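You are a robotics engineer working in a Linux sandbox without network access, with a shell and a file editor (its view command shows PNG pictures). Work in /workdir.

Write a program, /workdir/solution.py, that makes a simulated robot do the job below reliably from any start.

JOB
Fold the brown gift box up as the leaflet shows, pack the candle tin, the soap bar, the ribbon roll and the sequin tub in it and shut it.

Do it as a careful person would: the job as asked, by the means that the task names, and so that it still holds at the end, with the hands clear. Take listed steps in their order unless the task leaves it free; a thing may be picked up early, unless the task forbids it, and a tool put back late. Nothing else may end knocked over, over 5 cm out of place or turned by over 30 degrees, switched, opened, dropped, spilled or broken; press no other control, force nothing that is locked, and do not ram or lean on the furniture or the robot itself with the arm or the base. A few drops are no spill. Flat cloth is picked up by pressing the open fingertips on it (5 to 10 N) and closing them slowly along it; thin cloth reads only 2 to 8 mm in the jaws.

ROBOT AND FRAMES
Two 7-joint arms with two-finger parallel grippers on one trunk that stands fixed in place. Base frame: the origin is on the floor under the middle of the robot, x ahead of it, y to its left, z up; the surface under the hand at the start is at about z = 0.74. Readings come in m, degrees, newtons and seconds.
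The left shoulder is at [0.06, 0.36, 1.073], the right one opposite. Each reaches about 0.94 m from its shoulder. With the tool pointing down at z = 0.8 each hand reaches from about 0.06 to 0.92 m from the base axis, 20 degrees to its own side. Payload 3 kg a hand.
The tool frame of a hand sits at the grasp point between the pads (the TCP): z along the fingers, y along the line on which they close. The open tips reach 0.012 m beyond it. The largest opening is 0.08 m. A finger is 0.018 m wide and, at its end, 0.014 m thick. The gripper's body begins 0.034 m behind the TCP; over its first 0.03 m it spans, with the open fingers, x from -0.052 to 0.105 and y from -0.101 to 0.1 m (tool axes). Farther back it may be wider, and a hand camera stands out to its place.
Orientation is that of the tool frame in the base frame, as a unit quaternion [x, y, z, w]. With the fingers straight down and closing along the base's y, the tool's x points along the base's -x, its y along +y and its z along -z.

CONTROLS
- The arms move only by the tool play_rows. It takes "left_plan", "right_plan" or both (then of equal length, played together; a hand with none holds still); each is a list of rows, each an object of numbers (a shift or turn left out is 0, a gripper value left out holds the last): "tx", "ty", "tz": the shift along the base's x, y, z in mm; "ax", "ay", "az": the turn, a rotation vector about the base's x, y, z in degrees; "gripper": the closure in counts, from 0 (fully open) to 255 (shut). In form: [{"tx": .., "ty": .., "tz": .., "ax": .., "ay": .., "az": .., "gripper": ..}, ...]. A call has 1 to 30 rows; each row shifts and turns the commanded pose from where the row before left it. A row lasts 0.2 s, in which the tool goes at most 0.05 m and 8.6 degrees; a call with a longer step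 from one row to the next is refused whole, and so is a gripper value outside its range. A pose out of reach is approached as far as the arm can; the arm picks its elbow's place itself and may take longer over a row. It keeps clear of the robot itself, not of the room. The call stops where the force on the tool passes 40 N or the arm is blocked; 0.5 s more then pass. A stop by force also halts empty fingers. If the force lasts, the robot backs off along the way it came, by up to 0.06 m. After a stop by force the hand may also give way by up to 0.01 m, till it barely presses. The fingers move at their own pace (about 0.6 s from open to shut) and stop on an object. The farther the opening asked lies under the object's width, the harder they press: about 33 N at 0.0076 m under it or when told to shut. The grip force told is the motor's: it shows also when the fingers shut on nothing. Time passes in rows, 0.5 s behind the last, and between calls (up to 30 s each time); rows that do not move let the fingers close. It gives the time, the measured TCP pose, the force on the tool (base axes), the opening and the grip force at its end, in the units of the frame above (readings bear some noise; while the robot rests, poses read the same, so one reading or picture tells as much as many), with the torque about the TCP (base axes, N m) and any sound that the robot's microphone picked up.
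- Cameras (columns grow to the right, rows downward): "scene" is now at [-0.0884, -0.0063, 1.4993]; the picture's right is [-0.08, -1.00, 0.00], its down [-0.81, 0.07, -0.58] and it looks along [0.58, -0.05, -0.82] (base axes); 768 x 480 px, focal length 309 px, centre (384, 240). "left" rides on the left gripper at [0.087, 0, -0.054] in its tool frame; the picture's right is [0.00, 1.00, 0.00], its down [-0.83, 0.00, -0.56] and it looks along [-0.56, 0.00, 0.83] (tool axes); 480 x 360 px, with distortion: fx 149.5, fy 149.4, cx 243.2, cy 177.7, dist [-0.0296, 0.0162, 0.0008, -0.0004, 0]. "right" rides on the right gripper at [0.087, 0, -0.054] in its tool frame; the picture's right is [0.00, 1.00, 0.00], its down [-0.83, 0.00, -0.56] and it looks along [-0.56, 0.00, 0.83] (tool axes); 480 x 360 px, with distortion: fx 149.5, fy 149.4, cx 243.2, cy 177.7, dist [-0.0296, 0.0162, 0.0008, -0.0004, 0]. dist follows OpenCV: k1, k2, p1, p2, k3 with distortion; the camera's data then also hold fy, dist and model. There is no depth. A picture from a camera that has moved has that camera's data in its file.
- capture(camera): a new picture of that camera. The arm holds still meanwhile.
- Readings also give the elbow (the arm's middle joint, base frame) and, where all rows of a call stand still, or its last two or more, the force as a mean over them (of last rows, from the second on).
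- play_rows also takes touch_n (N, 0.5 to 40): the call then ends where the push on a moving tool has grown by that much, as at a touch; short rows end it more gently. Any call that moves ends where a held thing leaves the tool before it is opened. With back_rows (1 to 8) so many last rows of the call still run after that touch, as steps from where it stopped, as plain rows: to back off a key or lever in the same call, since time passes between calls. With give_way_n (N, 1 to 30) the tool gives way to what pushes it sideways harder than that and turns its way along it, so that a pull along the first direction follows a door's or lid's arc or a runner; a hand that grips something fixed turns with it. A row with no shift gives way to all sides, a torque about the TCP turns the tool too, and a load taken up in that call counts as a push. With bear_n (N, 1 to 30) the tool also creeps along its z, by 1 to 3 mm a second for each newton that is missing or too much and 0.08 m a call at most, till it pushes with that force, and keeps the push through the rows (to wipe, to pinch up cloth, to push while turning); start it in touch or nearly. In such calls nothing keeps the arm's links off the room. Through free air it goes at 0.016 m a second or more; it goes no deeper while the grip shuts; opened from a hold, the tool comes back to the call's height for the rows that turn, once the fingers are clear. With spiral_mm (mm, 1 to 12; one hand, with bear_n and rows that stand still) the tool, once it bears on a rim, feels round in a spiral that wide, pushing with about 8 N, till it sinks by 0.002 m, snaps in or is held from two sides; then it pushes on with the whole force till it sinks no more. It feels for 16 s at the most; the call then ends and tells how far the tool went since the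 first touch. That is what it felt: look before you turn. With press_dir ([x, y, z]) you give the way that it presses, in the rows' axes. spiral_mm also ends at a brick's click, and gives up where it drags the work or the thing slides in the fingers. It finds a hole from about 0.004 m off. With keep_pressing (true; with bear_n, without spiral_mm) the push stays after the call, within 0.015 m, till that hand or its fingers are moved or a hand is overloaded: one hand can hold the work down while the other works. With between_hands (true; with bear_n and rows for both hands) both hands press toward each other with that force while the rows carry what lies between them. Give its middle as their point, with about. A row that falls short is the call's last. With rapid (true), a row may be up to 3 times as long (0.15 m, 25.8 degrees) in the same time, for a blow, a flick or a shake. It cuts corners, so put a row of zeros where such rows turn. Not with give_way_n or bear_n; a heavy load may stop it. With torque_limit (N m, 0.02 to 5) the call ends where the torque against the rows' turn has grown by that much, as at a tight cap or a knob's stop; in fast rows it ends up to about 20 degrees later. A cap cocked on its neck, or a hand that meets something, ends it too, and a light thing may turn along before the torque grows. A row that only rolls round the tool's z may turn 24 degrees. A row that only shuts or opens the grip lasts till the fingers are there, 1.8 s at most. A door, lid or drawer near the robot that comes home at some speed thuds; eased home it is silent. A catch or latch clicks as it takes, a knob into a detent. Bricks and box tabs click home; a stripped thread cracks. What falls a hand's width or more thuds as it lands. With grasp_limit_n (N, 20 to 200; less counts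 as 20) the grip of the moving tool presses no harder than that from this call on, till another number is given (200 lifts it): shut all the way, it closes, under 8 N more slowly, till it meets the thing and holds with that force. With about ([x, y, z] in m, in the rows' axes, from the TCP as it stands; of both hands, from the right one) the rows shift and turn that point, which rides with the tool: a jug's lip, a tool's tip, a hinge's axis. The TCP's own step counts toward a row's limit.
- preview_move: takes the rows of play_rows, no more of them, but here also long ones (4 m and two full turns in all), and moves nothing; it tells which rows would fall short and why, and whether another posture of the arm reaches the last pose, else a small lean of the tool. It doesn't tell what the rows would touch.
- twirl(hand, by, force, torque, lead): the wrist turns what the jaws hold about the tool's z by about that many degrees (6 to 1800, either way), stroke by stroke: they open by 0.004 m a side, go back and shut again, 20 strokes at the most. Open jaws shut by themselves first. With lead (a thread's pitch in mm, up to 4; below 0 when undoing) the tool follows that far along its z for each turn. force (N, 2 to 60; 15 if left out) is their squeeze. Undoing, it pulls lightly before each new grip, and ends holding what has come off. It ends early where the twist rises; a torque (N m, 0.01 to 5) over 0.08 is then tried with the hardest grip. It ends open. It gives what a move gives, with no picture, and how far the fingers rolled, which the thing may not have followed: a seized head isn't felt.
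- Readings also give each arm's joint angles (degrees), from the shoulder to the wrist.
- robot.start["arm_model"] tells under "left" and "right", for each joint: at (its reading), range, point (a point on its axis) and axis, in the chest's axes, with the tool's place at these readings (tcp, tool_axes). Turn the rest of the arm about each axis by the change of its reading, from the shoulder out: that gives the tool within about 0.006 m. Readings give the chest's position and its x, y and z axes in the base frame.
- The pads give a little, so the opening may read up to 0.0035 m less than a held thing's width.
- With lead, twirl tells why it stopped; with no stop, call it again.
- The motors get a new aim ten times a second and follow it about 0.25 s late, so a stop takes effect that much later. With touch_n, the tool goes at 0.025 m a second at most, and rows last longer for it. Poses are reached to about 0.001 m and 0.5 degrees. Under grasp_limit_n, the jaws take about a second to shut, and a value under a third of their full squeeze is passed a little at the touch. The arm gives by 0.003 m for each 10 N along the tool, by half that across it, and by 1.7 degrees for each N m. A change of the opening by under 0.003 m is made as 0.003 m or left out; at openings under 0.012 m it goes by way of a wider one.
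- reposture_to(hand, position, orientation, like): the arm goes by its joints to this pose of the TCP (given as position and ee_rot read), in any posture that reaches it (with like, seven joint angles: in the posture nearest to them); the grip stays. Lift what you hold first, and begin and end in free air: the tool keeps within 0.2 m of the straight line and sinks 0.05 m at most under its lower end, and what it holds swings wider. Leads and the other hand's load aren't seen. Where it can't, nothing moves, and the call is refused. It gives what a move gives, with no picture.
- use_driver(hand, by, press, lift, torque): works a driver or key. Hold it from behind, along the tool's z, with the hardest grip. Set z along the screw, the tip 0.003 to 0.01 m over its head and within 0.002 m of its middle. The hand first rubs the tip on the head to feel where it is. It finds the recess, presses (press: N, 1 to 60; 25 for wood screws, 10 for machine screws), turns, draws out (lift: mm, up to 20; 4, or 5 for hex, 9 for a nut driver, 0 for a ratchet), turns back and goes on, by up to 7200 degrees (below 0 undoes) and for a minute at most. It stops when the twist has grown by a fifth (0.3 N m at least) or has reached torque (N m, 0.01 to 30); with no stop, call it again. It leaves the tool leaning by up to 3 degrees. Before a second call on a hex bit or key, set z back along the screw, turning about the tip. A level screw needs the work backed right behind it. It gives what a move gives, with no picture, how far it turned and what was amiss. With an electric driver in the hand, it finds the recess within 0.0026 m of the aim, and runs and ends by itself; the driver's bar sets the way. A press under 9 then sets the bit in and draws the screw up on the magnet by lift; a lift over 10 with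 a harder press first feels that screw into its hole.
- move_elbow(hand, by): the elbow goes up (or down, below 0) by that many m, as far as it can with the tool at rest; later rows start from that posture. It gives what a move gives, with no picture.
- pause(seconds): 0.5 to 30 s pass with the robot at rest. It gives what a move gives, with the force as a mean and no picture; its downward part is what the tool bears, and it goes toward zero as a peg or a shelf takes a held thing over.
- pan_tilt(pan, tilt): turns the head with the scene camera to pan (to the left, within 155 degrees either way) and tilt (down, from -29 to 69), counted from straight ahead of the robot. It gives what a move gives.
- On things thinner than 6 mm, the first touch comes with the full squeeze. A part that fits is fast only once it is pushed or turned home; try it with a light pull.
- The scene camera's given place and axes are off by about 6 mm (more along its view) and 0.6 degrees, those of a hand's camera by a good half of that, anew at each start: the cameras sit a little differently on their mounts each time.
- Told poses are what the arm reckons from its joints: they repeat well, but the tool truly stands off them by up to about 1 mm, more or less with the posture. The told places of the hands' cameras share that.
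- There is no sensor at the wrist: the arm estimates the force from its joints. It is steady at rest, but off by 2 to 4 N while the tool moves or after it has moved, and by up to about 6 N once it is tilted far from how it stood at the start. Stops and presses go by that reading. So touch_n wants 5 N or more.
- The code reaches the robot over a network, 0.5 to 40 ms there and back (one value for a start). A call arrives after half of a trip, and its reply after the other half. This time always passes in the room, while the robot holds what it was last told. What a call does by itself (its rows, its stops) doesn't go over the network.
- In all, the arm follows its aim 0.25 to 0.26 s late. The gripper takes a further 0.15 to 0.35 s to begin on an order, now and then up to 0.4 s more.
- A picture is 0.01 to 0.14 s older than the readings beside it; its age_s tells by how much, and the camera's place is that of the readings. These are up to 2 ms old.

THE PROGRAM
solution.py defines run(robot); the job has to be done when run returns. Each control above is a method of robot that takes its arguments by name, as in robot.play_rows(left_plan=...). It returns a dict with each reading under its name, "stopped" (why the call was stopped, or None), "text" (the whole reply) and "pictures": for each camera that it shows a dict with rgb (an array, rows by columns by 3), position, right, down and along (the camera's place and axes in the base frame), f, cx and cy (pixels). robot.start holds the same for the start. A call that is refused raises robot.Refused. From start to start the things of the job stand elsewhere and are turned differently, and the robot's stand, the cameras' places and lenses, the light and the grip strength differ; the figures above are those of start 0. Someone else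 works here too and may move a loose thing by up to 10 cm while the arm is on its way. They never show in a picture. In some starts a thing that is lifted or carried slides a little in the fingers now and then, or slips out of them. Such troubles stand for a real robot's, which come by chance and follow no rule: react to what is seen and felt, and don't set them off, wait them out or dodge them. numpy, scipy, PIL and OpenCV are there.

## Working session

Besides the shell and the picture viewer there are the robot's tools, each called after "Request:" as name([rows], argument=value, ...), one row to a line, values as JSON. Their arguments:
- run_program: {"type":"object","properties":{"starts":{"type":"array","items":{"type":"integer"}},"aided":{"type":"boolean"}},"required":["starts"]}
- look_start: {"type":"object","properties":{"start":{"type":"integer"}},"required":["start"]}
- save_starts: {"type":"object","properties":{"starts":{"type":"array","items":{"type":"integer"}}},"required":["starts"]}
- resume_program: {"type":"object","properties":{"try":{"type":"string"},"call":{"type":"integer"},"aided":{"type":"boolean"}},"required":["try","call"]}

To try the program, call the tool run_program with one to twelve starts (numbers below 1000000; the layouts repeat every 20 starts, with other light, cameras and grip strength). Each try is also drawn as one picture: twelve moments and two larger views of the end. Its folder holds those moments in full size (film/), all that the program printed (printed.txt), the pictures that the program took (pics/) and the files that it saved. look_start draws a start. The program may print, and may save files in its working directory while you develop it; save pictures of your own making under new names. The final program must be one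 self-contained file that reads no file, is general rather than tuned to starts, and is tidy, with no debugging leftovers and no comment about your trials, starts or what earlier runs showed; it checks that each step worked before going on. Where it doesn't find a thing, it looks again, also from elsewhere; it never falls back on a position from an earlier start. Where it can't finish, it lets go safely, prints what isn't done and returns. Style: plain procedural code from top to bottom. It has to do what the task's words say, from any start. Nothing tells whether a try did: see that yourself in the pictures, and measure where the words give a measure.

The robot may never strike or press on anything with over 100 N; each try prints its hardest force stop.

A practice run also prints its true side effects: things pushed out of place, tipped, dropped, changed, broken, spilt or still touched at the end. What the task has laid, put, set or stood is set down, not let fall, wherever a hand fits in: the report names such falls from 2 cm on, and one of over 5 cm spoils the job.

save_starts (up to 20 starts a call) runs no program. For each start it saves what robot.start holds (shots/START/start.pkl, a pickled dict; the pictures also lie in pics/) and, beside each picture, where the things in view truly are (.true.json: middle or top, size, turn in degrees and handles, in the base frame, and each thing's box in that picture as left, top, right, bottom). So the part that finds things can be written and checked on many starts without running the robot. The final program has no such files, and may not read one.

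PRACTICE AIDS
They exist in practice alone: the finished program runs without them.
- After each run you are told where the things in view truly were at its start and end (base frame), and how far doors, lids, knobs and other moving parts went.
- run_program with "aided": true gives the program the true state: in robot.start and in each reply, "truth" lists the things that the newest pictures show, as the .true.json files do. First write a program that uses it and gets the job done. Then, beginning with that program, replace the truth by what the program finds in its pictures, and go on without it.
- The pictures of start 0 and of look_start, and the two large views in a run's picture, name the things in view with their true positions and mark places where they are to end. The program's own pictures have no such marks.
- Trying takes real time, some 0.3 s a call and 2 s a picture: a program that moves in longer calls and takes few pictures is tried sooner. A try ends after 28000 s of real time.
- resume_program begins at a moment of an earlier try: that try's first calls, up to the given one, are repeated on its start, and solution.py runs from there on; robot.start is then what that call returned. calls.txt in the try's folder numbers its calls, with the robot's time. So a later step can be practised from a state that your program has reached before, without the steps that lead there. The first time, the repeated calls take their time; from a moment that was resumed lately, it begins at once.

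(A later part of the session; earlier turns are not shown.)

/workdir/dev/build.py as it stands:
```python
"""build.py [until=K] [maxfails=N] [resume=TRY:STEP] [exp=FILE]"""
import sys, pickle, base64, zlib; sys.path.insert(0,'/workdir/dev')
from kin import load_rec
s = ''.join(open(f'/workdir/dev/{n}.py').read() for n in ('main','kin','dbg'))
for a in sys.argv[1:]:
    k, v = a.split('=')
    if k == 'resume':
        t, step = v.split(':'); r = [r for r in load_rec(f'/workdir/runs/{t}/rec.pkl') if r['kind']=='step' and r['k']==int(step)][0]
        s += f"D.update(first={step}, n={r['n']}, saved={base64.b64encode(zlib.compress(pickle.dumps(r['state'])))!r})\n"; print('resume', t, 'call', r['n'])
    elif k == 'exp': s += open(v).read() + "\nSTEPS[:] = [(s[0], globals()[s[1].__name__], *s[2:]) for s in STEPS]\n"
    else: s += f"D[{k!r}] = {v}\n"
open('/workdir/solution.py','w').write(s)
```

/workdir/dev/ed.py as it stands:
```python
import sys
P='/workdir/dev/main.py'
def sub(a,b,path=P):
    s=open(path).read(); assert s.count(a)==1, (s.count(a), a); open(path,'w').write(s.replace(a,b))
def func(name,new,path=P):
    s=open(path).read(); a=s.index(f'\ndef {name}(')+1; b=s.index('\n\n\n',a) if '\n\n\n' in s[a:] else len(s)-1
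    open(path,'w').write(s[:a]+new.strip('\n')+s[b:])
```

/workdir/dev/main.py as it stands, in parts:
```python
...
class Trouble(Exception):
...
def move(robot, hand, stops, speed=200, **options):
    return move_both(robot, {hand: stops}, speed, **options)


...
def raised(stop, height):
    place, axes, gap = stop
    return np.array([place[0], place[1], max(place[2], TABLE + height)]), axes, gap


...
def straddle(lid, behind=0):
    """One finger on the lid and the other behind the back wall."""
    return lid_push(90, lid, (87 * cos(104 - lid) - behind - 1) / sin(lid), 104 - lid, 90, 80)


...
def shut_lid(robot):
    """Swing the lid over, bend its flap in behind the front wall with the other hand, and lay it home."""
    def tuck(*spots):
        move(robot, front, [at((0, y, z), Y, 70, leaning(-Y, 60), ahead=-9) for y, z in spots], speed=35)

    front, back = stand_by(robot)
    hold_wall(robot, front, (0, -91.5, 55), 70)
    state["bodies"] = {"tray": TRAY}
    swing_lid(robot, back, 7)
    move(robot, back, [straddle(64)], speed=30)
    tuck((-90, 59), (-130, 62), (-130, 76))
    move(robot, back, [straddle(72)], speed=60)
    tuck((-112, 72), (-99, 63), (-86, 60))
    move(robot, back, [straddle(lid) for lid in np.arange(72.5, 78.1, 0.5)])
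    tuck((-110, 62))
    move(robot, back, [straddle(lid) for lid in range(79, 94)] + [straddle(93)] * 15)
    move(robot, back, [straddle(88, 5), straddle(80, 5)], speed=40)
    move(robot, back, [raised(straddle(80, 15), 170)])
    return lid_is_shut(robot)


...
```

Request:
run_program(starts=[140,141,142,143,144,145,146,147,148,149])

```text
start 140: the program ran to its end; ended at 1055 s after 582 calls; force stops 1, the hardest at 43 N; side effects: none; picture: runs/100_start140/film.png
truly, at the start (base frame, m): brown gift box middle [0.424, -0.176, 0.741], turned 0.0 degrees; candle tin middle [0.391, -0.443, 0.753], turned -52.0 degrees; brown gift box inside top [0.424, -0.175, 0.743], turned 0.0 degrees; soap bar middle [0.513, -0.528, 0.752], turned -93.0 degrees; ribbon roll middle [0.441, 0.303, 0.75], turned -176.0 degrees; sequin tub middle [0.361, 0.258, 0.752], turned 78.0 degrees; brown gift box right lid wing middle [0.538, 0.058, 0.741], turned to 0.0 degrees (shut 90.0, open 0.0); brown gift box right back ear middle [0.548, -0.059, 0.741], turned to 0.0 degrees (shut 90.0, open 0.0); brown gift box lid middle [0.425, 0.055, 0.741], turned to 0.0 degrees (shut 90.0, open 0.0); gift box leaflet middle [0.727, -0.123, 0.873], turned -94.0 degrees; brown gift box back wall middle [0.425, -0.058, 0.741], turned to -0.0 degrees (shut 90.0, open 0.0); brown gift box inner wall middle [0.423, -0.354, 0.741], turned to -0.0 degrees (shut 90.0, open 0.0); brown gift box lid flap middle [0.426, 0.164, 0.741], turned to 0.0 degrees (shut 90.0, open 0.0); brown gift box wall top middle [0.423, -0.324, 0.741], turned to -0.0 degrees (shut 90.0, open 0.0); brown gift box front wall middle [0.423, -0.294, 0.741], turned to -0.0 degrees (shut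 90.0, open 0.0); brown gift box right side middle [0.547, -0.177, 0.741], turned to 0.0 degrees (shut 90.0, open 0.0)
truly, at the end (base frame, m): brown gift box wall top middle [0.352, -0.106, 0.795], turned to 86.9 degrees (shut 90.0, open 0.0); brown gift box front wall middle [0.352, -0.109, 0.768], turned to 89.5 degrees (shut 90.0, open 0.0); brown gift box inner wall middle [0.352, -0.102, 0.769], turned to 92.3 degrees (shut 90.0, open 0.0); brown gift box lid flap middle [0.352, -0.098, 0.772], turned to 87.2 degrees (shut 90.0, open 0.0); brown gift box lid middle [0.351, -0.01, 0.794], turned to 92.5 degrees (shut 90.0, open 0.0); brown gift box right side middle [0.448, -0.017, 0.768], turned to 89.9 degrees (shut 90.0, open 0.0); brown gift box left lid wing middle [0.26, -0.015, 0.774], turned to 91.5 degrees (shut 90.0, open 0.0); brown gift box left side middle [0.255, -0.019, 0.768], turned to 90.8 degrees (shut 90.0, open 0.0); brown gift box back wall middle [0.35, 0.075, 0.768], turned to 87.6 degrees (shut 90.0, open 0.0); gift box leaflet middle [0.727, -0.123, 0.873], turned -94.0 degrees
truly, parts that move: brown gift box right lid wing turns from 90 (shut) to 0 (open) degrees: 0 at the start, 0 to 158.1 on the way, 88.7 at the end; brown gift box right back ear turns from 90 (shut) to 0 (open) degrees: 0 at the start, -69.6 to 158.1 on the way, 89.6 at the end; brown gift box lid turns from 90 (shut) to 0 (open) degrees: 0 at the start, -1.3 to 92.5 on the way, 92.5 at the end; brown gift box back wall turns from 90 (shut) to 0 (open) degrees: -0 at the start, -0.2 to 90.5 on the way, 87.6 at the end; brown gift box inner wall turns from 90 (shut) to 0 (open) degrees: -0 at the start, -0 to 108.5 on the way, 92.3 at the end; brown gift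 box lid flap turns from 90 (shut) to 0 (open) degrees: 0 at the start, 0 to 136.2 on the way, 87.2 at the end; brown gift box wall top turns from 90 (shut) to 0 (open) degrees: -0 at the start, -0 to 97.4 on the way, 86.9 at the end; brown gift box front wall turns from 90 (shut) to 0 (open) degrees: -0 at the start, -0 to 89.9 on the way, 89.5 at the end
The box is folded, packed and shut.

start 141: the program ran to its end; ended at 1017 s after 558 calls; force stops 0; side effects: none; picture: runs/100_start141/film.png
truly, at the start (base frame, m): brown gift box middle [0.529, 0.07, 0.741], turned 15.0 degrees; candle tin middle [0.473, -0.188, 0.753], turned 94.0 degrees; brown gift box inside top [0.528, 0.072, 0.743], turned 15.0 degrees; soap bar middle [0.637, -0.334, 0.752], turned 155.0 degrees; ribbon roll middle [0.722, 0.493, 0.75], turned 40.0 degrees; sequin tub middle [0.443, 0.503, 0.752], turned 44.0 degrees; brown gift box lid middle [0.469, 0.294, 0.741], turned to 0.0 degrees (shut 90.0, open 0.0); brown gift box lid flap middle [0.442, 0.399, 0.741], turned to 0.0 degrees (shut 90.0, open 0.0); brown gift box right lid wing middle [0.578, 0.326, 0.741], turned to 0.0 degrees (shut 90.0, open 0.0); brown gift box left lid wing middle [0.36, 0.268, 0.741], turned to 0.0 degrees (shut 90.0, open 0.0); brown gift box back wall middle [0.498, 0.185, 0.741], turned to -0.0 degrees (shut 90.0, open 0.0); brown gift box right back ear middle [0.618, 0.215, 0.741], turned to 0.0 degrees (shut 90.0, open 0.0); brown gift box inner wall middle [0.574, -0.101, 0.741], turned to -0.0 degrees (shut 90.0, open 0.0); brown gift box wall top middle [0.567, -0.073, 0.741], turned to -0.0 degrees (shut 90.0, open 0.0); brown gift box right front ear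 middle [0.678, -0.012, 0.741], turned to -0.0 degrees (shut 90.0, open 0.0); brown gift box front wall middle [0.559, -0.044, 0.741], turned to -0.0 degrees (shut 90.0, open 0.0)
truly, at the end (base frame, m): brown gift box wall top middle [0.447, -0.109, 0.795], turned to 87.1 degrees (shut 90.0, open 0.0); brown gift box front wall middle [0.447, -0.112, 0.768], turned to 89.5 degrees (shut 90.0, open 0.0); brown gift box inner wall middle [0.447, -0.105, 0.769], turned to 92.1 degrees (shut 90.0, open 0.0); brown gift box lid flap middle [0.447, -0.1, 0.769], turned to 86.3 degrees (shut 90.0, open 0.0); brown gift box lid middle [0.446, -0.013, 0.793], turned to 93.5 degrees (shut 90.0, open 0.0); brown gift box right side middle [0.543, -0.02, 0.768], turned to 90.0 degrees (shut 90.0, open 0.0); brown gift box left lid wing middle [0.355, -0.017, 0.772], turned to 90.8 degrees (shut 90.0, open 0.0); brown gift box left side middle [0.35, -0.021, 0.768], turned to 90.9 degrees (shut 90.0, open 0.0); brown gift box back wall middle [0.446, 0.073, 0.768], turned to 87.7 degrees (shut 90.0, open 0.0); gift box leaflet middle [0.834, 0.061, 0.873], turned -87.0 degrees
truly, parts that move: brown gift box lid turns from 90 (shut) to 0 (open) degrees: 0 at the start, -1.3 to 93.5 on the way, 93.5 at the end; brown gift box lid flap turns from 90 (shut) to 0 (open) degrees: 0 at the start, 0 to 136.8 on the way, 86.3 at the end; brown gift box right lid wing turns from 90 (shut) to 0 (open) degrees: 0 at the start, 0 to 158.6 on the way, 88.5 at the end; brown gift box left lid wing turns from 90 (shut) to 0 (open) degrees: 0 at the start, -0.2 to 157.8 on the way, 90.8 at the end; brown gift box back wall turns from 90 (shut) to 0 (open) degrees: -0 at the start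, -0.2 to 90.5 on the way, 87.7 at the end; brown gift box right back ear turns from 90 (shut) to 0 (open) degrees: 0 at the start, -67.7 to 157.5 on the way, 89.5 at the end; brown gift box inner wall turns from 90 (shut) to 0 (open) degrees: -0 at the start, -0 to 109.1 on the way, 92.1 at the end; brown gift box wall top turns from 90 (shut) to 0 (open) degrees: -0 at the start, -0 to 97.4 on the way, 87.1 at the end
The box is folded, packed and shut.

start 142: the program ran to its end; ended at 1036 s after 557 calls; force stops 1, the hardest at 43 N; side effects: none; picture: runs/100_start142/film.png
truly, at the start (base frame, m): brown gift box middle [0.493, 0.062, 0.741], turned 149.0 degrees; candle tin middle [0.646, -0.44, 0.753], turned 39.0 degrees; brown gift box inside top [0.493, 0.06, 0.743], turned 149.0 degrees; soap bar middle [0.425, -0.457, 0.752], turned -109.0 degrees; ribbon roll middle [0.559, 0.32, 0.75], turned -39.0 degrees; sequin tub middle [0.451, 0.365, 0.752], turned 15.0 degrees; brown gift box left lid wing middle [0.468, -0.198, 0.741], turned to 0.0 degrees (shut 90.0, open 0.0); brown gift box inner wall middle [0.586, 0.213, 0.741], turned to -0.0 degrees (shut 90.0, open 0.0); brown gift box wall top middle [0.57, 0.188, 0.741], turned to -0.0 degrees (shut 90.0, open 0.0); brown gift box front wall middle [0.555, 0.163, 0.741], turned to -0.0 degrees (shut 90.0, open 0.0); brown gift box left back ear middle [0.538, -0.103, 0.741], turned to 0.0 degrees (shut 90.0, open 0.0); brown gift box right front ear middle [0.449, 0.226, 0.741], turned to 0.0 degrees (shut 90.0, open 0.0); brown gift box lid middle [0.373, -0.136, 0.741], turned to 0.0 degrees (shut 90.0, open 0.0); brown gift box lid flap middle [0.317,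 -0.229, 0.741], turned to 0.0 degrees (shut 90.0, open 0.0); brown gift box left front ear middle [0.66, 0.098, 0.741], turned to -0.0 degrees (shut 90.0, open 0.0); brown gift box back wall middle [0.432, -0.04, 0.741], turned to -0.0 degrees (shut 90.0, open 0.0)
truly, at the end (base frame, m): brown gift box wall top middle [0.447, 0.108, 0.795], turned to 85.9 degrees (shut 90.0, open 0.0); brown gift box front wall middle [0.447, 0.112, 0.768], turned to 89.5 degrees (shut 90.0, open 0.0); brown gift box inner wall middle [0.447, 0.104, 0.769], turned to 93.3 degrees (shut 90.0, open 0.0); brown gift box lid flap middle [0.447, 0.1, 0.771], turned to 87.1 degrees (shut 90.0, open 0.0); brown gift box lid middle [0.446, 0.013, 0.794], turned to 92.7 degrees (shut 90.0, open 0.0); brown gift box left side middle [0.543, 0.019, 0.768], turned to 90.0 degrees (shut 90.0, open 0.0); brown gift box right lid wing middle [0.354, 0.017, 0.773], turned to 89.6 degrees (shut 90.0, open 0.0); brown gift box right side middle [0.351, 0.02, 0.768], turned to 91.2 degrees (shut 90.0, open 0.0); brown gift box back wall middle [0.446, -0.073, 0.768], turned to 87.6 degrees (shut 90.0, open 0.0)
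truly, parts that move: brown gift box left lid wing turns from 90 (shut) to 0 (open) degrees: 0 at the start, 0 to 160.6 on the way, 89.4 at the end; brown gift box inner wall turns from 90 (shut) to 0 (open) degrees: -0 at the start, -0 to 109.3 on the way, 93.3 at the end; brown gift box wall top turns from 90 (shut) to 0 (open) degrees: -0 at the start, -0 to 97.3 on the way, 85.9 at the end; brown gift box front wall turns from 90 (shut) to 0 (open) degrees: -0 at the start, -0 to 90.2 on the way, 89.5 at the end; brown gift box left back ear turns from 90 (shut) to 0 (open) degrees: 0 at the start, -68 to 158.4 on the way, 89.5 at the end; brown gift box right front ear turns from 90 (shut) to 0 (open) degrees: 0 at the start, -69.1 to 157.4 on the way, 89.6 at the end; brown gift box lid turns from 90 (shut) to 0 (open) degrees: 0 at the start, -1.2 to 92.7 on the way, 92.7 at the end; brown gift box lid flap turns from 90 (shut) to 0 (open) degrees: 0 at the start, 0 to 135.8 on the way, 87.1 at the end
The box is folded, packed and shut.

start 143: the program ran to its end; ended at 1018 s after 553 calls; force stops 0; side effects: none; picture: runs/100_start143/film.png
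truly, at the start (base frame, m): brown gift box middle [0.538, -0.103, 0.741], turned 10.0 degrees; candle tin middle [0.487, -0.379, 0.753], turned 166.0 degrees; brown gift box inside top [0.538, -0.102, 0.743], turned 10.0 degrees; soap bar middle [0.622, -0.403, 0.752], turned 83.0 degrees; ribbon roll middle [0.357, 0.384, 0.75], turned -165.0 degrees; sequin tub middle [0.349, 0.255, 0.752], turned 162.0 degrees; brown gift box inner wall middle [0.568, -0.278, 0.741], turned to -0.0 degrees (shut 90.0, open 0.0); brown gift box wall top middle [0.563, -0.249, 0.741], turned to -0.0 degrees (shut 90.0, open 0.0); brown gift box front wall middle [0.558, -0.22, 0.741], turned to -0.0 degrees (shut 90.0, open 0.0); brown gift box left front ear middle [0.437, -0.24, 0.741], turned to -0.0 degrees (shut 90.0, open 0.0); brown gift box lid middle [0.499, 0.125, 0.741], turned to 0.0 degrees (shut 90.0, open 0.0); brown gift box lid flap middle [0.481, 0.232, 0.741], turned to 0.0 degrees (shut 90.0, open 0.0); brown gift box right lid wing middle [0.61, 0.147, 0.741], turned to 0.0 degrees (shut 90.0, open 0.0); brown gift box left lid wing middle [0.387, 0.109, 0.741], turned to 0.0 degrees (shut 90.0, open 0.0); brown gift box right front ear middle [0.679, -0.198, 0.741], turned to -0.0 degrees (shut 90.0, open 0.0); brown gift box back wall middle [0.518, 0.013, 0.741], turned to -0.0 degrees (shut 90.0, open 0.0)
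truly, at the end (base frame, m): brown gift box wall top middle [0.397, -0.099, 0.795], turned to 87.6 degrees (shut 90.0, open 0.0); brown gift box front wall middle [0.397, -0.102, 0.768], turned to 89.5 degrees (shut 90.0, open 0.0); brown gift box inner wall middle [0.397, -0.095, 0.769], turned to 91.6 degrees (shut 90.0, open 0.0); brown gift box lid flap middle [0.397, -0.09, 0.769], turned to 86.5 degrees (shut 90.0, open 0.0); brown gift box lid middle [0.397, -0.003, 0.793], turned to 93.3 degrees (shut 90.0, open 0.0); brown gift box right side middle [0.494, -0.011, 0.768], turned to 90.0 degrees (shut 90.0, open 0.0); brown gift box left side middle [0.301, -0.01, 0.768], turned to 91.3 degrees (shut 90.0, open 0.0); brown gift box back wall middle [0.397, 0.082, 0.768], turned to 87.7 degrees (shut 90.0, open 0.0); gift box leaflet middle [0.805, -0.041, 0.873], turned -85.0 degrees
truly, parts that move: brown gift box inner wall turns from 90 (shut) to 0 (open) degrees: -0 at the start, -0 to 109.2 on the way, 91.6 at the end; brown gift box wall top turns from 90 (shut) to 0 (open) degrees: -0 at the start, -0 to 97.5 on the way, 87.6 at the end; brown gift box front wall turns from 90 (shut) to 0 (open) degrees: -0 at the start, -0 to 90 on the way, 89.5 at the end; brown gift box left front ear turns from 90 (shut) to 0 (open) degrees: -0 at the start, -70.3 to 156.1 on the way, 89.6 at the end; brown gift box lid turns from 90 (shut) to 0 (open) degrees: 0 at the start, -1.3 to 93.3 on the way, 93.3 at the end; brown gift box lid flap turns from 90 (shut) to 0 (open) degrees: 0 at the start, 0 to 135 on the way, 86.5 at the end; brown gift box right lid wing turns from 90 (shut) to 0 (open) degrees: 0 at the start, 0 to 158.5 on the way, 88.5 at the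 end; brown gift box left lid wing turns from 90 (shut) to 0 (open) degrees: 0 at the start, 0 to 159.6 on the way, 91 at the end
The box is folded, packed and shut.

start 144: the program ran to its end; ended at 996 s after 543 calls; force stops 0; side effects: none; picture: runs/100_start144/film.png
truly, at the start (base frame, m): brown gift box middle [0.457, 0.024, 0.741], turned -7.0 degrees; candle tin middle [0.36, -0.366, 0.753], turned -93.0 degrees; brown gift box inside top [0.457, 0.025, 0.743], turned -7.0 degrees; soap bar middle [0.527, -0.313, 0.752], turned 30.0 degrees; ribbon roll middle [0.61, 0.442, 0.75], turned 130.0 degrees; sequin tub middle [0.311, 0.468, 0.752], turned -167.0 degrees; gift box leaflet middle [0.731, -0.039, 0.873], turned -95.0 degrees; brown gift box lid flap middle [0.498, 0.361, 0.741], turned to 0.0 degrees (shut 90.0, open 0.0); brown gift box right lid wing middle [0.597, 0.243, 0.741], turned to 0.0 degrees (shut 90.0, open 0.0); brown gift box lid middle [0.484, 0.253, 0.741], turned to 0.0 degrees (shut 90.0, open 0.0); brown gift box right front ear middle [0.565, -0.108, 0.741], turned to -0.0 degrees (shut 90.0, open 0.0); brown gift box left lid wing middle [0.373, 0.27, 0.741], turned to 0.0 degrees (shut 90.0, open 0.0); brown gift box right back ear middle [0.593, 0.126, 0.741], turned to 0.0 degrees (shut 90.0, open 0.0); brown gift box back wall middle [0.471, 0.141, 0.741], turned to -0.0 degrees (shut 90.0, open 0.0); brown gift box right side middle [0.579, 0.009, 0.741], turned to 0.0 degrees (shut 90.0, open 0.0); brown gift box wall top middle [0.439, -0.123, 0.741], turned to -0.0 degrees (shut 90.0, open 0.0)
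truly, at the end (base frame, m): brown gift box wall top middle [0.351, -0.097, 0.795], turned to 86.4 degrees (shut 90.0, open 0.0); brown gift box front wall middle [0.351, -0.1, 0.768], turned to 89.5 degrees (shut 90.0, open 0.0); brown gift box inner wall middle [0.351, -0.093, 0.769], turned to 92.9 degrees (shut 90.0, open 0.0); brown gift box lid flap middle [0.351, -0.088, 0.771], turned to 87.0 degrees (shut 90.0, open 0.0); brown gift box lid middle [0.351, -0.001, 0.794], turned to 92.8 degrees (shut 90.0, open 0.0); brown gift box left lid wing middle [0.26, -0.004, 0.773], turned to 91.9 degrees (shut 90.0, open 0.0); brown gift box right side middle [0.447, -0.008, 0.768], turned to 90.6 degrees (shut 90.0, open 0.0); brown gift box left side middle [0.255, -0.008, 0.768], turned to 90.3 degrees (shut 90.0, open 0.0); brown gift box back wall middle [0.351, 0.085, 0.768], turned to 87.6 degrees (shut 90.0, open 0.0); gift box leaflet middle [0.731, -0.039, 0.873], turned -95.0 degrees
truly, parts that move: brown gift box lid flap turns from 90 (shut) to 0 (open) degrees: 0 at the start, 0 to 136 on the way, 87 at the end; brown gift box right lid wing turns from 90 (shut) to 0 (open) degrees: 0 at the start, 0 to 161 on the way, 88.8 at the end; brown gift box lid turns from 90 (shut) to 0 (open) degrees: 0 at the start, -1.4 to 92.8 on the way, 92.8 at the end; brown gift box right front ear turns from 90 (shut) to 0 (open) degrees: -0 at the start, -70 to 156.4 on the way, 89.6 at the end; brown gift box left lid wing turns from 90 (shut) to 0 (open) degrees: 0 at the start, 0 to 159 on the way, 91.9 at the end; brown gift box right back ear turns from 90 (shut) to 0 (open) degrees: 0 at the start, -70 to 158.6 on the way, 89.7 at the end; brown gift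 box back wall turns from 90 (shut) to 0 (open) degrees: -0 at the start, -0.4 to 90.5 on the way, 87.6 at the end; brown gift box right side turns from 90 (shut) to 0 (open) degrees: 0 at the start, 0 to 158.3 on the way, 90.6 at the end
The box is folded, packed and shut.

start 145: the program ran to its end; ended at 934 s after 534 calls; force stops 1, the hardest at 40 N; side effects: none; picture: runs/100_start145/film.png
truly, at the start (base frame, m): brown gift box middle [0.616, 0.009, 0.741], turned 7.0 degrees; candle tin middle [0.635, -0.414, 0.753], turned -136.0 degrees; brown gift box inside top [0.616, 0.011, 0.743], turned 7.0 degrees; soap bar middle [0.65, -0.315, 0.752], turned 157.0 degrees; ribbon roll middle [0.73, 0.382, 0.75], turned 144.0 degrees; sequin tub middle [0.745, 0.465, 0.752], turned 106.0 degrees; brown gift box left front ear middle [0.508, -0.122, 0.741], turned to -0.0 degrees (shut 90.0, open 0.0); brown gift box inner wall middle [0.637, -0.167, 0.741], turned to -0.0 degrees (shut 90.0, open 0.0); brown gift box wall top middle [0.634, -0.138, 0.741], turned to -0.0 degrees (shut 90.0, open 0.0); brown gift box front wall middle [0.63, -0.108, 0.741], turned to -0.0 degrees (shut 90.0, open 0.0); brown gift box lid middle [0.588, 0.239, 0.741], turned to 0.0 degrees (shut 90.0, open 0.0); brown gift box left side middle [0.494, -0.005, 0.741], turned to -0.0 degrees (shut 90.0, open 0.0); brown gift box lid flap middle [0.576, 0.347, 0.741], turned to 0.0 degrees (shut 90.0, open 0.0); brown gift box left lid wing middle [0.476, 0.229, 0.741], turned to 0.0 degrees (shut 90.0, open 0.0); brown gift box right lid wing middle [0.7, 0.256, 0.741], turned to 0.0 degrees (shut 90.0, open 0.0); brown gift box back wall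 middle [0.602, 0.127, 0.741], turned to -0.0 degrees (shut 90.0, open 0.0)
truly, at the end (base frame, m): brown gift box wall top middle [0.591, -0.147, 0.795], turned to 86.3 degrees (shut 90.0, open 0.0); brown gift box front wall middle [0.591, -0.15, 0.768], turned to 89.5 degrees (shut 90.0, open 0.0); brown gift box inner wall middle [0.591, -0.143, 0.769], turned to 92.9 degrees (shut 90.0, open 0.0); brown gift box lid flap middle [0.591, -0.138, 0.771], turned to 86.8 degrees (shut 90.0, open 0.0); brown gift box lid middle [0.591, -0.051, 0.794], turned to 93.0 degrees (shut 90.0, open 0.0); brown gift box right side middle [0.688, -0.058, 0.768], turned to 89.5 degrees (shut 90.0, open 0.0); brown gift box left lid wing middle [0.499, -0.054, 0.773], turned to 89.8 degrees (shut 90.0, open 0.0); brown gift box left side middle [0.494, -0.058, 0.768], turned to 89.9 degrees (shut 90.0, open 0.0); brown gift box back wall middle [0.591, 0.035, 0.768], turned to 87.6 degrees (shut 90.0, open 0.0); gift box leaflet middle [1.014, -0.064, 0.873], turned -91.0 degrees
truly, parts that move: brown gift box left front ear turns from 90 (shut) to 0 (open) degrees: -0 at the start, -69.1 to 157.2 on the way, 89.6 at the end; brown gift box inner wall turns from 90 (shut) to 0 (open) degrees: -0 at the start, -0 to 109.2 on the way, 92.9 at the end; brown gift box wall top turns from 90 (shut) to 0 (open) degrees: -0 at the start, -0 to 97.2 on the way, 86.3 at the end; brown gift box front wall turns from 90 (shut) to 0 (open) degrees: -0 at the start, -0 to 89.9 on the way, 89.5 at the end; brown gift box lid turns from 90 (shut) to 0 (open) degrees: 0 at the start, -1.3 to 93 on the way, 93 at the end; brown gift box left side turns from 90 (shut) to 0 (open) degrees: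 -0 at the start, -0 to 158 on the way, 89.9 at the end; brown gift box lid flap turns from 90 (shut) to 0 (open) degrees: 0 at the start, 0 to 134.7 on the way, 86.8 at the end; brown gift box left lid wing turns from 90 (shut) to 0 (open) degrees: 0 at the start, -0.5 to 157.3 on the way, 89.8 at the end
The box is folded, packed and shut.

start 146: the program ran to its end; ended at 1057 s after 578 calls; force stops 2, the hardest at 41 N; side effects: none; picture: runs/100_start146/film.png
truly, at the start (base frame, m): brown gift box middle [0.439, -0.048, 0.741], turned 28.0 degrees; candle tin middle [0.451, -0.389, 0.753], turned 109.0 degrees; brown gift box inside top [0.438, -0.047, 0.743], turned 28.0 degrees; soap bar middle [0.68, -0.324, 0.752], turned -53.0 degrees; ribbon roll middle [0.312, 0.397, 0.75], turned -170.0 degrees; sequin tub middle [0.445, 0.475, 0.752], turned -172.0 degrees; brown gift box inner wall middle [0.522, -0.205, 0.741], turned to -0.0 degrees (shut 90.0, open 0.0); brown gift box wall top middle [0.508, -0.179, 0.741], turned to -0.0 degrees (shut 90.0, open 0.0); brown gift box front wall middle [0.495, -0.153, 0.741], turned to -0.0 degrees (shut 90.0, open 0.0); brown gift box right front ear middle [0.603, -0.095, 0.741], turned to -0.0 degrees (shut 90.0, open 0.0); brown gift box left front ear middle [0.385, -0.21, 0.741], turned to -0.0 degrees (shut 90.0, open 0.0); brown gift box right back ear middle [0.493, 0.113, 0.741], turned to 0.0 degrees (shut 90.0, open 0.0); brown gift box right lid wing middle [0.429, 0.212, 0.741], turned to 0.0 degrees (shut 90.0, open 0.0); brown gift box right side middle [0.548, 0.009, 0.741], turned to 0.0 degrees (shut 90.0, open 0.0); gift box leaflet middle [0.778,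 0.034, 0.873], turned -76.0 degrees; brown gift box left side middle [0.33, -0.106, 0.741], turned to 0.0 degrees (shut 90.0, open 0.0)
truly, at the end (base frame, m): brown gift box middle [0.352, -0.009, 0.741], turned 1.0 degrees; brown gift box wall top middle [0.352, -0.097, 0.795], turned to 89.4 degrees (shut 90.0, open 0.0); brown gift box front wall middle [0.352, -0.1, 0.768], turned to 89.5 degrees (shut 90.0, open 0.0); brown gift box inner wall middle [0.352, -0.093, 0.768], turned to 89.8 degrees (shut 90.0, open 0.0); brown gift box lid flap middle [0.352, -0.089, 0.771], turned to 87.0 degrees (shut 90.0, open 0.0); brown gift box lid middle [0.352, -0.001, 0.794], turned to 92.8 degrees (shut 90.0, open 0.0); brown gift box left lid wing middle [0.26, -0.006, 0.773], turned to 90.4 degrees (shut 90.0, open 0.0); brown gift box right side middle [0.448, -0.008, 0.768], turned to 90.1 degrees (shut 90.0, open 0.0); brown gift box left side middle [0.256, -0.009, 0.768], turned to 91.0 degrees (shut 90.0, open 0.0); brown gift box back wall middle [0.351, 0.084, 0.768], turned to 87.6 degrees (shut 90.0, open 0.0)
truly, parts that move: brown gift box inner wall turns from 90 (shut) to 0 (open) degrees: -0 at the start, -0 to 109.1 on the way, 89.8 at the end; brown gift box wall top turns from 90 (shut) to 0 (open) degrees: -0 at the start, -0 to 97.2 on the way, 89.4 at the end; brown gift box front wall turns from 90 (shut) to 0 (open) degrees: -0 at the start, -0 to 90.5 on the way, 89.5 at the end; brown gift box right front ear turns from 90 (shut) to 0 (open) degrees: -0 at the start, -68.5 to 157.1 on the way, 89.6 at the end; brown gift box left front ear turns from 90 (shut) to 0 (open) degrees: -0 at the start, -71.2 to 156.7 on the way, 89.6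 at the end; brown gift box right back ear turns from 90 (shut) to 0 (open) degrees: 0 at the start, -68.4 to 158.3 on the way, 89.5 at the end; brown gift box right lid wing turns from 90 (shut) to 0 (open) degrees: 0 at the start, 0 to 158.2 on the way, 88.4 at the end; brown gift box right side turns from 90 (shut) to 0 (open) degrees: 0 at the start, 0 to 157.9 on the way, 90.1 at the end
The box is folded, packed and shut.

start 147: the program ran to its end; ended at 1075 s after 603 calls; force stops 0; side effects: none; picture: runs/100_start147/film.png
truly, at the start (base frame, m): brown gift box middle [0.684, -0.043, 0.741], turned -17.0 degrees; candle tin middle [0.677, -0.326, 0.753], turned 0.0 degrees; brown gift box inside top [0.685, -0.041, 0.743], turned -17.0 degrees; soap bar middle [0.706, -0.418, 0.752], turned -162.0 degrees; ribbon roll middle [0.677, 0.436, 0.75], turned 160.0 degrees; sequin tub middle [0.639, 0.35, 0.752], turned 156.0 degrees; brown gift box left lid wing middle [0.647, 0.215, 0.741], turned to 0.0 degrees (shut 90.0, open 0.0); brown gift box inner wall middle [0.631, -0.212, 0.741], turned to -0.0 degrees (shut 90.0, open 0.0); brown gift box lid middle [0.754, 0.178, 0.741], turned to 0.0 degrees (shut 90.0, open 0.0); brown gift box lid flap middle [0.787, 0.281, 0.741], turned to 0.0 degrees (shut 90.0, open 0.0); brown gift box left back ear middle [0.602, 0.106, 0.741], turned to 0.0 degrees (shut 90.0, open 0.0); brown gift box wall top middle [0.64, -0.184, 0.741], turned to -0.0 degrees (shut 90.0, open 0.0); brown gift box left front ear middle [0.532, -0.118, 0.741], turned to -0.0 degrees (shut 90.0, open 0.0); brown gift box front wall middle [0.649, -0.155, 0.741], turned to -0.0 degrees (shut 90.0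, open 0.0); brown gift box back wall middle [0.72, 0.07, 0.741], turned to -0.0 degrees (shut 90.0, open 0.0); brown gift box right lid wing middle [0.863, 0.147, 0.741], turned to 0.0 degrees (shut 90.0, open 0.0)
truly, at the end (base frame, m): brown gift box wall top middle [0.632, -0.158, 0.795], turned to 86.3 degrees (shut 90.0, open 0.0); brown gift box lid flap middle [0.632, -0.149, 0.777], turned to 88.4 degrees (shut 90.0, open 0.0); brown gift box front wall middle [0.632, -0.161, 0.768], turned to 89.5 degrees (shut 90.0, open 0.0); brown gift box inner wall middle [0.632, -0.154, 0.769], turned to 92.9 degrees (shut 90.0, open 0.0); brown gift box lid middle [0.631, -0.062, 0.797], turned to 91.1 degrees (shut 90.0, open 0.0); brown gift box left lid wing middle [0.539, -0.066, 0.776], turned to 90.0 degrees (shut 90.0, open 0.0); brown gift box right side middle [0.728, -0.069, 0.768], turned to 90.0 degrees (shut 90.0, open 0.0); brown gift box left side middle [0.535, -0.07, 0.768], turned to 89.5 degrees (shut 90.0, open 0.0); brown gift box back wall middle [0.631, 0.024, 0.768], turned to 87.5 degrees (shut 90.0, open 0.0); gift box leaflet middle [1.02, 0.026, 0.873], turned -93.0 degrees
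truly, parts that move: brown gift box left lid wing turns from 90 (shut) to 0 (open) degrees: 0 at the start, 0 to 158 on the way, 90 at the end; brown gift box inner wall turns from 90 (shut) to 0 (open) degrees: -0 at the start, -0 to 109.5 on the way, 92.9 at the end; brown gift box lid turns from 90 (shut) to 0 (open) degrees: 0 at the start, -1.3 to 91.7 on the way, 91.1 at the end; brown gift box lid flap turns from 90 (shut) to 0 (open) degrees: 0 at the start, 0 to 133.7 on the way, 88.4 at the end; brown gift box left back ear turns from 90 (shut) to 0 (open) degrees: 0 at the start, -68.7 to 155.1 on the way, 89.4 at the end; brown gift box wall top turns from 90 (shut) to 0 (open) degrees: -0 at the start, -0 to 97.2 on the way, 86.3 at the end; brown gift box left front ear turns from 90 (shut) to 0 (open) degrees: -0 at the start, -68.8 to 156.8 on the way, 89.6 at the end; brown gift box front wall turns from 90 (shut) to 0 (open) degrees: -0 at the start, -0 to 90 on the way, 89.5 at the end
The box is folded, packed and shut.

start 148: the program ran to its end; ended at 998 s after 534 calls; force stops 0; side effects: none; picture: runs/100_start148/film.png
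truly, at the start (base frame, m): brown gift box middle [0.542, -0.087, 0.741], turned -1.0 degrees; candle tin middle [0.615, -0.406, 0.753], turned -20.0 degrees; brown gift box inside top [0.542, -0.085, 0.743], turned -1.0 degrees; soap bar middle [0.544, -0.508, 0.752], turned -123.0 degrees; ribbon roll middle [0.587, 0.372, 0.75], turned 12.0 degrees; sequin tub middle [0.688, 0.34, 0.752], turned -95.0 degrees; brown gift box lid flap middle [0.548, 0.253, 0.741], turned to 0.0 degrees (shut 90.0, open 0.0); brown gift box lid middle [0.546, 0.144, 0.741], turned to 0.0 degrees (shut 90.0, open 0.0); brown gift box left lid wing middle [0.433, 0.15, 0.741], turned to 0.0 degrees (shut 90.0, open 0.0); brown gift box left front ear middle [0.418, -0.202, 0.741], turned to -0.0 degrees (shut 90.0, open 0.0); brown gift box inner wall middle [0.54, -0.264, 0.741], turned to -0.0 degrees (shut 90.0, open 0.0); brown gift box wall top middle [0.54, -0.235, 0.741], turned to -0.0 degrees (shut 90.0, open 0.0); brown gift box front wall middle [0.541, -0.205, 0.741], turned to -0.0 degrees (shut 90.0, open 0.0); brown gift box right lid wing middle [0.659, 0.146, 0.741], turned to 0.0 degrees (shut 90.0, open 0.0); brown gift box back wall middle [0.544, 0.031, 0.741], turned to -0.0 degrees (shut 90.0, open 0.0); brown gift box left back ear middle [0.421, 0.033, 0.741], turned to 0.0 degrees (shut 90.0, open 0.0)
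truly, at the end (base frame, m): brown gift box middle [0.489, -0.034, 0.741], turned 0.0 degrees; brown gift box wall top middle [0.488, -0.122, 0.795], turned to 86.4 degrees (shut 90.0, open 0.0); brown gift box front wall middle [0.488, -0.126, 0.768], turned to 89.5 degrees (shut 90.0, open 0.0); brown gift box inner wall middle [0.488, -0.118, 0.769], turned to 92.8 degrees (shut 90.0, open 0.0); brown gift box lid middle [0.489, -0.027, 0.792], turned to 93.6 degrees (shut 90.0, open 0.0); brown gift box right side middle [0.585, -0.034, 0.768], turned to 89.9 degrees (shut 90.0, open 0.0); brown gift box left lid wing middle [0.397, -0.029, 0.772], turned to 90.6 degrees (shut 90.0, open 0.0); brown gift box left side middle [0.392, -0.033, 0.768], turned to 89.9 degrees (shut 90.0, open 0.0); brown gift box back wall middle [0.489, 0.059, 0.768], turned to 87.7 degrees (shut 90.0, open 0.0)
truly, parts that move: brown gift box lid flap turns from 90 (shut) to 0 (open) degrees: 0 at the start, 0 to 135.1 on the way, 86.2 at the end; brown gift box lid turns from 90 (shut) to 0 (open) degrees: 0 at the start, -1.2 to 93.6 on the way, 93.6 at the end; brown gift box left lid wing turns from 90 (shut) to 0 (open) degrees: 0 at the start, 0 to 158.3 on the way, 90.6 at the end; brown gift box left front ear turns from 90 (shut) to 0 (open) degrees: -0 at the start, -69.7 to 156.9 on the way, 89.6 at the end; brown gift box inner wall turns from 90 (shut) to 0 (open) degrees: -0 at the start, -0 to 109.8 on the way, 92.8 at the end; brown gift box wall top turns from 90 (shut) to 0 (open) degrees: -0 at the start, -0 to 97.1 on the way, 86.4 at the end; brown gift box front wall turns from 90 (shut) to 0 (open) degrees: -0 at the start, -0 to 90.2 on the way, 89.5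 at the end; brown gift box right lid wing turns from 90 (shut) to 0 (open) degrees: 0 at the start, 0 to 160.4 on the way, 88.6 at the end
The box is folded, packed and shut.

start 149: the program ran to its end; ended at 969 s after 535 calls; force stops 2, the hardest at 49 N; side effects: none; picture: runs/100_start149/film.png
truly, at the start (base frame, m): brown gift box middle [0.554, -0.064, 0.741], turned 167.0 degrees; candle tin middle [0.618, -0.514, 0.753], turned -13.0 degrees; brown gift box inside top [0.554, -0.065, 0.743], turned 167.0 degrees; soap bar middle [0.401, -0.49, 0.752], turned 167.0 degrees; ribbon roll middle [0.372, 0.218, 0.75], turned 139.0 degrees; sequin tub middle [0.422, 0.382, 0.752], turned -159.0 degrees; brown gift box right front ear middle [0.46, 0.078, 0.741], turned to -0.0 degrees (shut 90.0, open 0.0); brown gift box front wall middle [0.58, 0.052, 0.741], turned to -0.0 degrees (shut 90.0, open 0.0); brown gift box wall top middle [0.587, 0.081, 0.741], turned to -0.0 degrees (shut 90.0, open 0.0); brown gift box right side middle [0.434, -0.037, 0.741], turned to 0.0 degrees (shut 90.0, open 0.0); brown gift box inner wall middle [0.593, 0.11, 0.741], turned to -0.0 degrees (shut 90.0, open 0.0); brown gift box left front ear middle [0.7, 0.024, 0.741], turned to -0.0 degrees (shut 90.0, open 0.0); brown gift box right back ear middle [0.409, -0.152, 0.741], turned to 0.0 degrees (shut 90.0, open 0.0); brown gift box lid middle [0.504, -0.289, 0.741], turned to 0.0 degrees (shut 90.0, open 0.0); brown gift box back wall middle [0.529, -0.179, 0.741], turned to -0.0 degrees (shut 90.0, open 0.0); brown gift box left side middle [0.675, -0.09, 0.741], turned to 0.0 degrees (shut 90.0, open 0.0)
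truly, at the end (base frame, m): brown gift box middle [0.401, 0.014, 0.741], turned 180.0 degrees; brown gift box wall top middle [0.401, 0.103, 0.795], turned to 88.6 degrees (shut 90.0, open 0.0); brown gift box front wall middle [0.401, 0.106, 0.768], turned to 89.5 degrees (shut 90.0, open 0.0); brown gift box inner wall middle [0.401, 0.099, 0.769], turned to 90.6 degrees (shut 90.0, open 0.0); brown gift box lid flap middle [0.401, 0.094, 0.771], turned to 86.8 degrees (shut 90.0, open 0.0); brown gift box lid middle [0.401, 0.007, 0.794], turned to 93.0 degrees (shut 90.0, open 0.0); brown gift box left side middle [0.498, 0.014, 0.768], turned to 90.0 degrees (shut 90.0, open 0.0); brown gift box right lid wing middle [0.309, 0.011, 0.773], turned to 90.3 degrees (shut 90.0, open 0.0); brown gift box right side middle [0.305, 0.014, 0.768], turned to 90.7 degrees (shut 90.0, open 0.0); brown gift box back wall middle [0.401, -0.078, 0.768], turned to 87.6 degrees (shut 90.0, open 0.0)
truly, parts that move: brown gift box right front ear turns from 90 (shut) to 0 (open) degrees: -0 at the start, -70.3 to 156.3 on the way, 89.6 at the end; brown gift box front wall turns from 90 (shut) to 0 (open) degrees: -0 at the start, -0 to 90 on the way, 89.5 at the end; brown gift box wall top turns from 90 (shut) to 0 (open) degrees: -0 at the start, -0 to 97.3 on the way, 88.6 at the end; brown gift box right side turns from 90 (shut) to 0 (open) degrees: 0 at the start, -0.1 to 158.4 on the way, 90.7 at the end; brown gift box inner wall turns from 90 (shut) to 0 (open) degrees: -0 at the start, -0 to 109 on the way, 90.6 at the end; brown gift box left front ear turns from 90 (shut) to 0 (open) degrees: -0 at the start, -69.6 to 156.9 on the way, 89.6 at the end; brown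 gift box right back ear turns from 90 (shut) to 0 (open) degrees: 0 at the start, -70.3 to 157.2 on the way, 89.5 at the end; brown gift box lid turns from 90 (shut) to 0 (open) degrees: 0 at the start, -1.3 to 93 on the way, 93 at the end
The box is folded, packed and shut.
```

```bash
cd /workdir; cat > dev/mont.py <<'E'
import sys, glob, numpy as np, cv2
run=sys.argv[1]; tiles=[]
for d in sorted(glob.glob(f'/workdir/runs/{run}_start*')):
    s=int(d.split('start')[1]); cam='left' if s%20 in (2,9,10) else 'right'
    P=sorted(glob.glob(f'{d}/pics/*_{cam}.png'), key=lambda p:int(p.split('/')[-1].split('_')[0]))
    a=[cv2.imread(p)[150:350,110:370] for p in (P[-2],P[-1])]
    t=np.vstack(a); cv2.putText(t,str(s),(4,18),0,0.7,(0,0,255),2); tiles.append(t)
while len(tiles)%5: tiles.append(tiles[0]*0)
cv2.imwrite(f'/tmp/m{run}.png',np.vstack([np.hstack(tiles[i:i+5]) for i in range(0,len(tiles),5)]))
E
python3 dev/mont.py 100; for s in 140 142 145 146 149; do echo "## $s"; grep -n -i -E "stop|limit" runs/100_start$s/calls.txt | grep -v grasp_limit | cut -c1-200 | head -5; done; head -5 runs/100_start149/calls.txt | cut -c1-200
```

```text
## 140
## 142
## 145
## 146
## 149
1 0.0 s capture
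2 3.6 s play_rows
3 3.6 s capture
4 3.6 s capture
5 3.7 s capture
```

View /tmp/m100.png

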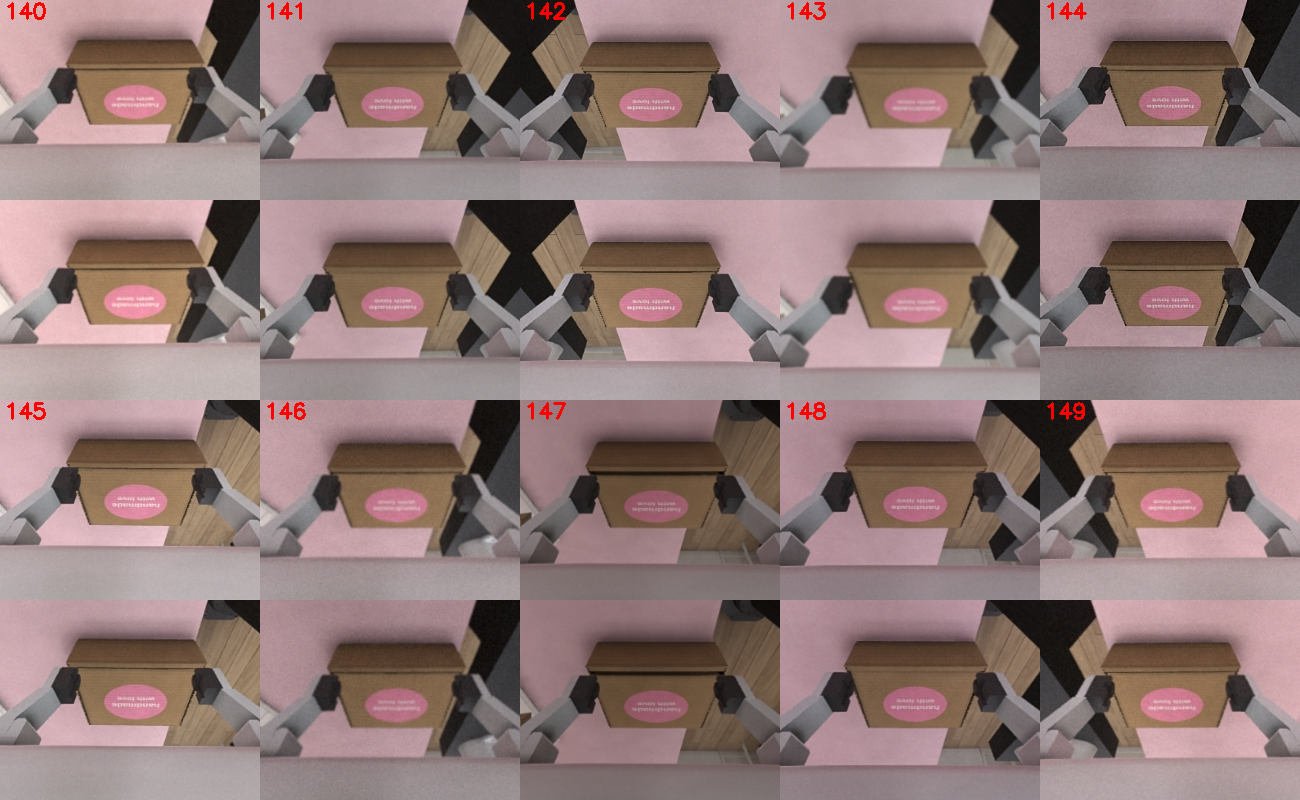

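```bash
cd /workdir; sed -i 's/for p in (P\[-2\],P\[-1\])/for p in (P[-3],)/' dev/mont.py; python3 dev/mont.py 100; grep -E "^(68[0-9]|69[0-9]|5[6-9][0-9]|60[0-9]) |== 19" runs/098_start107/log.txt | tail -22 | cut -c1-200
```

```text
583 hold_box/hold t=1030 r [-0.9 -97.6 110.9] F[-2.1 1.1 2.2] w=69.6 | r[4 34 3 113 76 61 38]
584 hold_box/hold t=1031 r [-0.1 -97.2 78.2] F[-3.2 1.5 1.3] w=69.6 | r[3 38 3 111 77 60 36]
585 hold_box/hold t=1033 r [-1.6 -97.9 68.7] F[-1.9 3.2 11.1] w=69.6 | r[3 40 3 110 77 60 35]
586 hold_wall/hold_box t=1034 r [-1.6 -97.9 68.7] F[-3.2 2.7 14.3] w=69.6 | r[3 40 3 110 77 60 35]
588 shut_lid/swing_lid t=1041 l [-0.8 386.4 199.6] F[1.6 1.0 2.1] w=0.0 | l[3 20 -12 116 55 66 48]
589 shut_lid/swing_lid t=1043 l [-0.9 385.6 20.9] F[0.3 1.5 3.0] w=0.0 | l[2 42 -9 110 66 58 33]
590 shut_lid/swing_lid t=1050 l [-3.8 141.3 204.3] F[0.4 3.4 2.7] w=0.0 lid=12 | l[16 21 3 114 59 46 34]
591 shut_lid/swing_lid t=1056 l [-0.5 81.5 63.6] F[-0.4 4.3 5.8] w=79.5 bw=90 lid=63 | l[14 41 14 105 61 31 -29]
592 shut_lid t=1057 l [-0.6 73.5 67.9] F[0.2 4.1 2.3] w=79.5 | l[14 41 14 105 60 31 -28]
593 shut_lid/tuck t=1059 r [-1.0 -136.3 91.0] F[-2.9 1.9 -1.1] w=69.6 | r[2 36 0 112 74 64 36]
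594 shut_lid t=1060 l [-0.6 69.1 65.6] F[0.0 2.9 3.6] w=79.5 lid=70 box[-0.9 -5.9 0.5] cand[33.1 -35.6 16.0]/0 soap[-37.8 -33.0 15.0]/0 ribb[31.7 29.4 13.0]/0 sequ[-37.3 32.0 15.0]/0 | l[21 41 8 104 5
595 shut_lid/tuck t=1062 r [-0.9 -92.7 75.0] F[-1.1 -1.4 2.1] w=69.6 flap=113 | r[4 39 2 110 77 60 36]
596 shut_lid t=1065 l [-0.3 65.5 64.9] F[-1.9 5.2 5.5] w=79.2 flap=121 lid=75 | l[27 41 4 104 44 30 -8]
597 shut_lid/tuck t=1066 r [-1.2 -116.7 77.0] F[-2.1 2.3 0.9] w=69.6 flap=97 lid=77 | r[3 38 1 111 76 62 35]
598 shut_lid t=1073 l [-0.4 57.9 57.4] F[1.4 3.6 6.2] w=79.5 flap=89 lid=92 | l[40 43 -9 99 28 35 11]
599 shut_lid t=1074 l [-0.7 68.3 61.5] F[0.5 0.3 1.0] w=79.5 bw=88 flap=86 lid=93 | l[28 41 2 103 42 30 -5]
600 shut_lid t=1075 l [-0.7 78.8 169.0] F[0.0 1.3 1.4] w=79.5 | l[30 28 -2 107 37 39 1]
601 lid_is_shut/stand_by t=1078 l [20.0 372.1 161.0] F[0.0 1.4 2.2] w=79.5 | l[10 22 -11 116 39 49 -27]
602 lid_is_shut/stand_by t=1079 r [-1.0 -239.9 143.4] F[-2.0 1.5 1.0] w=79.9 | r[-6 31 -4 112 65 74 38]
603 lid_is_shut/stand_by t=1085 l [19.3 301.7 161.0] F[0.3 0.4 1.2] w=79.5 r [-0.3 -171.1 143.0] F[-2.1 -0.8 -0.4] w=79.9 | l[16 22 -4 115 2 42 -80] r[7 22 6 119 -4 39 -76]
604 stand_by/set_elbow t=1086 left [15.5 22.1 -4.2 115.4 2.4 42.3 -79.5] -> [11.7 22.2 -0.1 115.1 0.0 42.5 -77.8] [0.3 -0.5 -0.3] | 
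605 stand_by/set_elbow t=1086 right [6.9 22.2 5.6 118.6 -3.4 39.4 -75.7] -> [9.4 22.3 3.2 118.5 -2.0 39.2 -76.6] [-0.5 0.3 0.1] | 
```

View /tmp/m100.png

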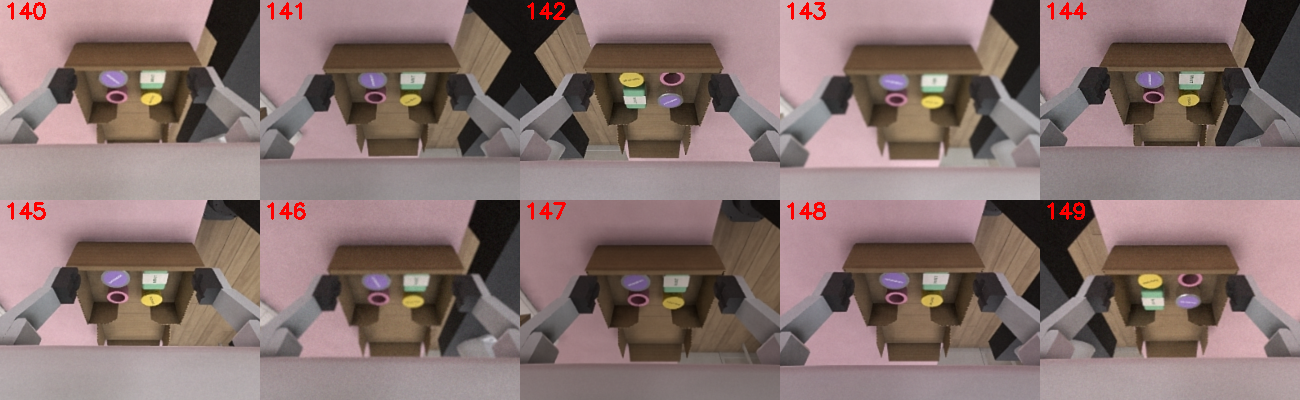

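```bash
cd /workdir; cp dev/main.py dev/old/v100.py; dev/py - <<'E'
from ed import *
sub('''with the other hand, and lay it home."""''','''with the other hand, and press it home."""''')
sub('''    move(robot, back, [raised(straddle(80, 15), 170)])
''','''    move(robot, back, [raised(straddle(80, 15), 170)])
    tuck((-110, 72), (-74, 72), *[(-74, 54)] * 5, (-74, 72))
''')
E
python3 dev/build.py maxfails=6
```

```text
(no output)
```

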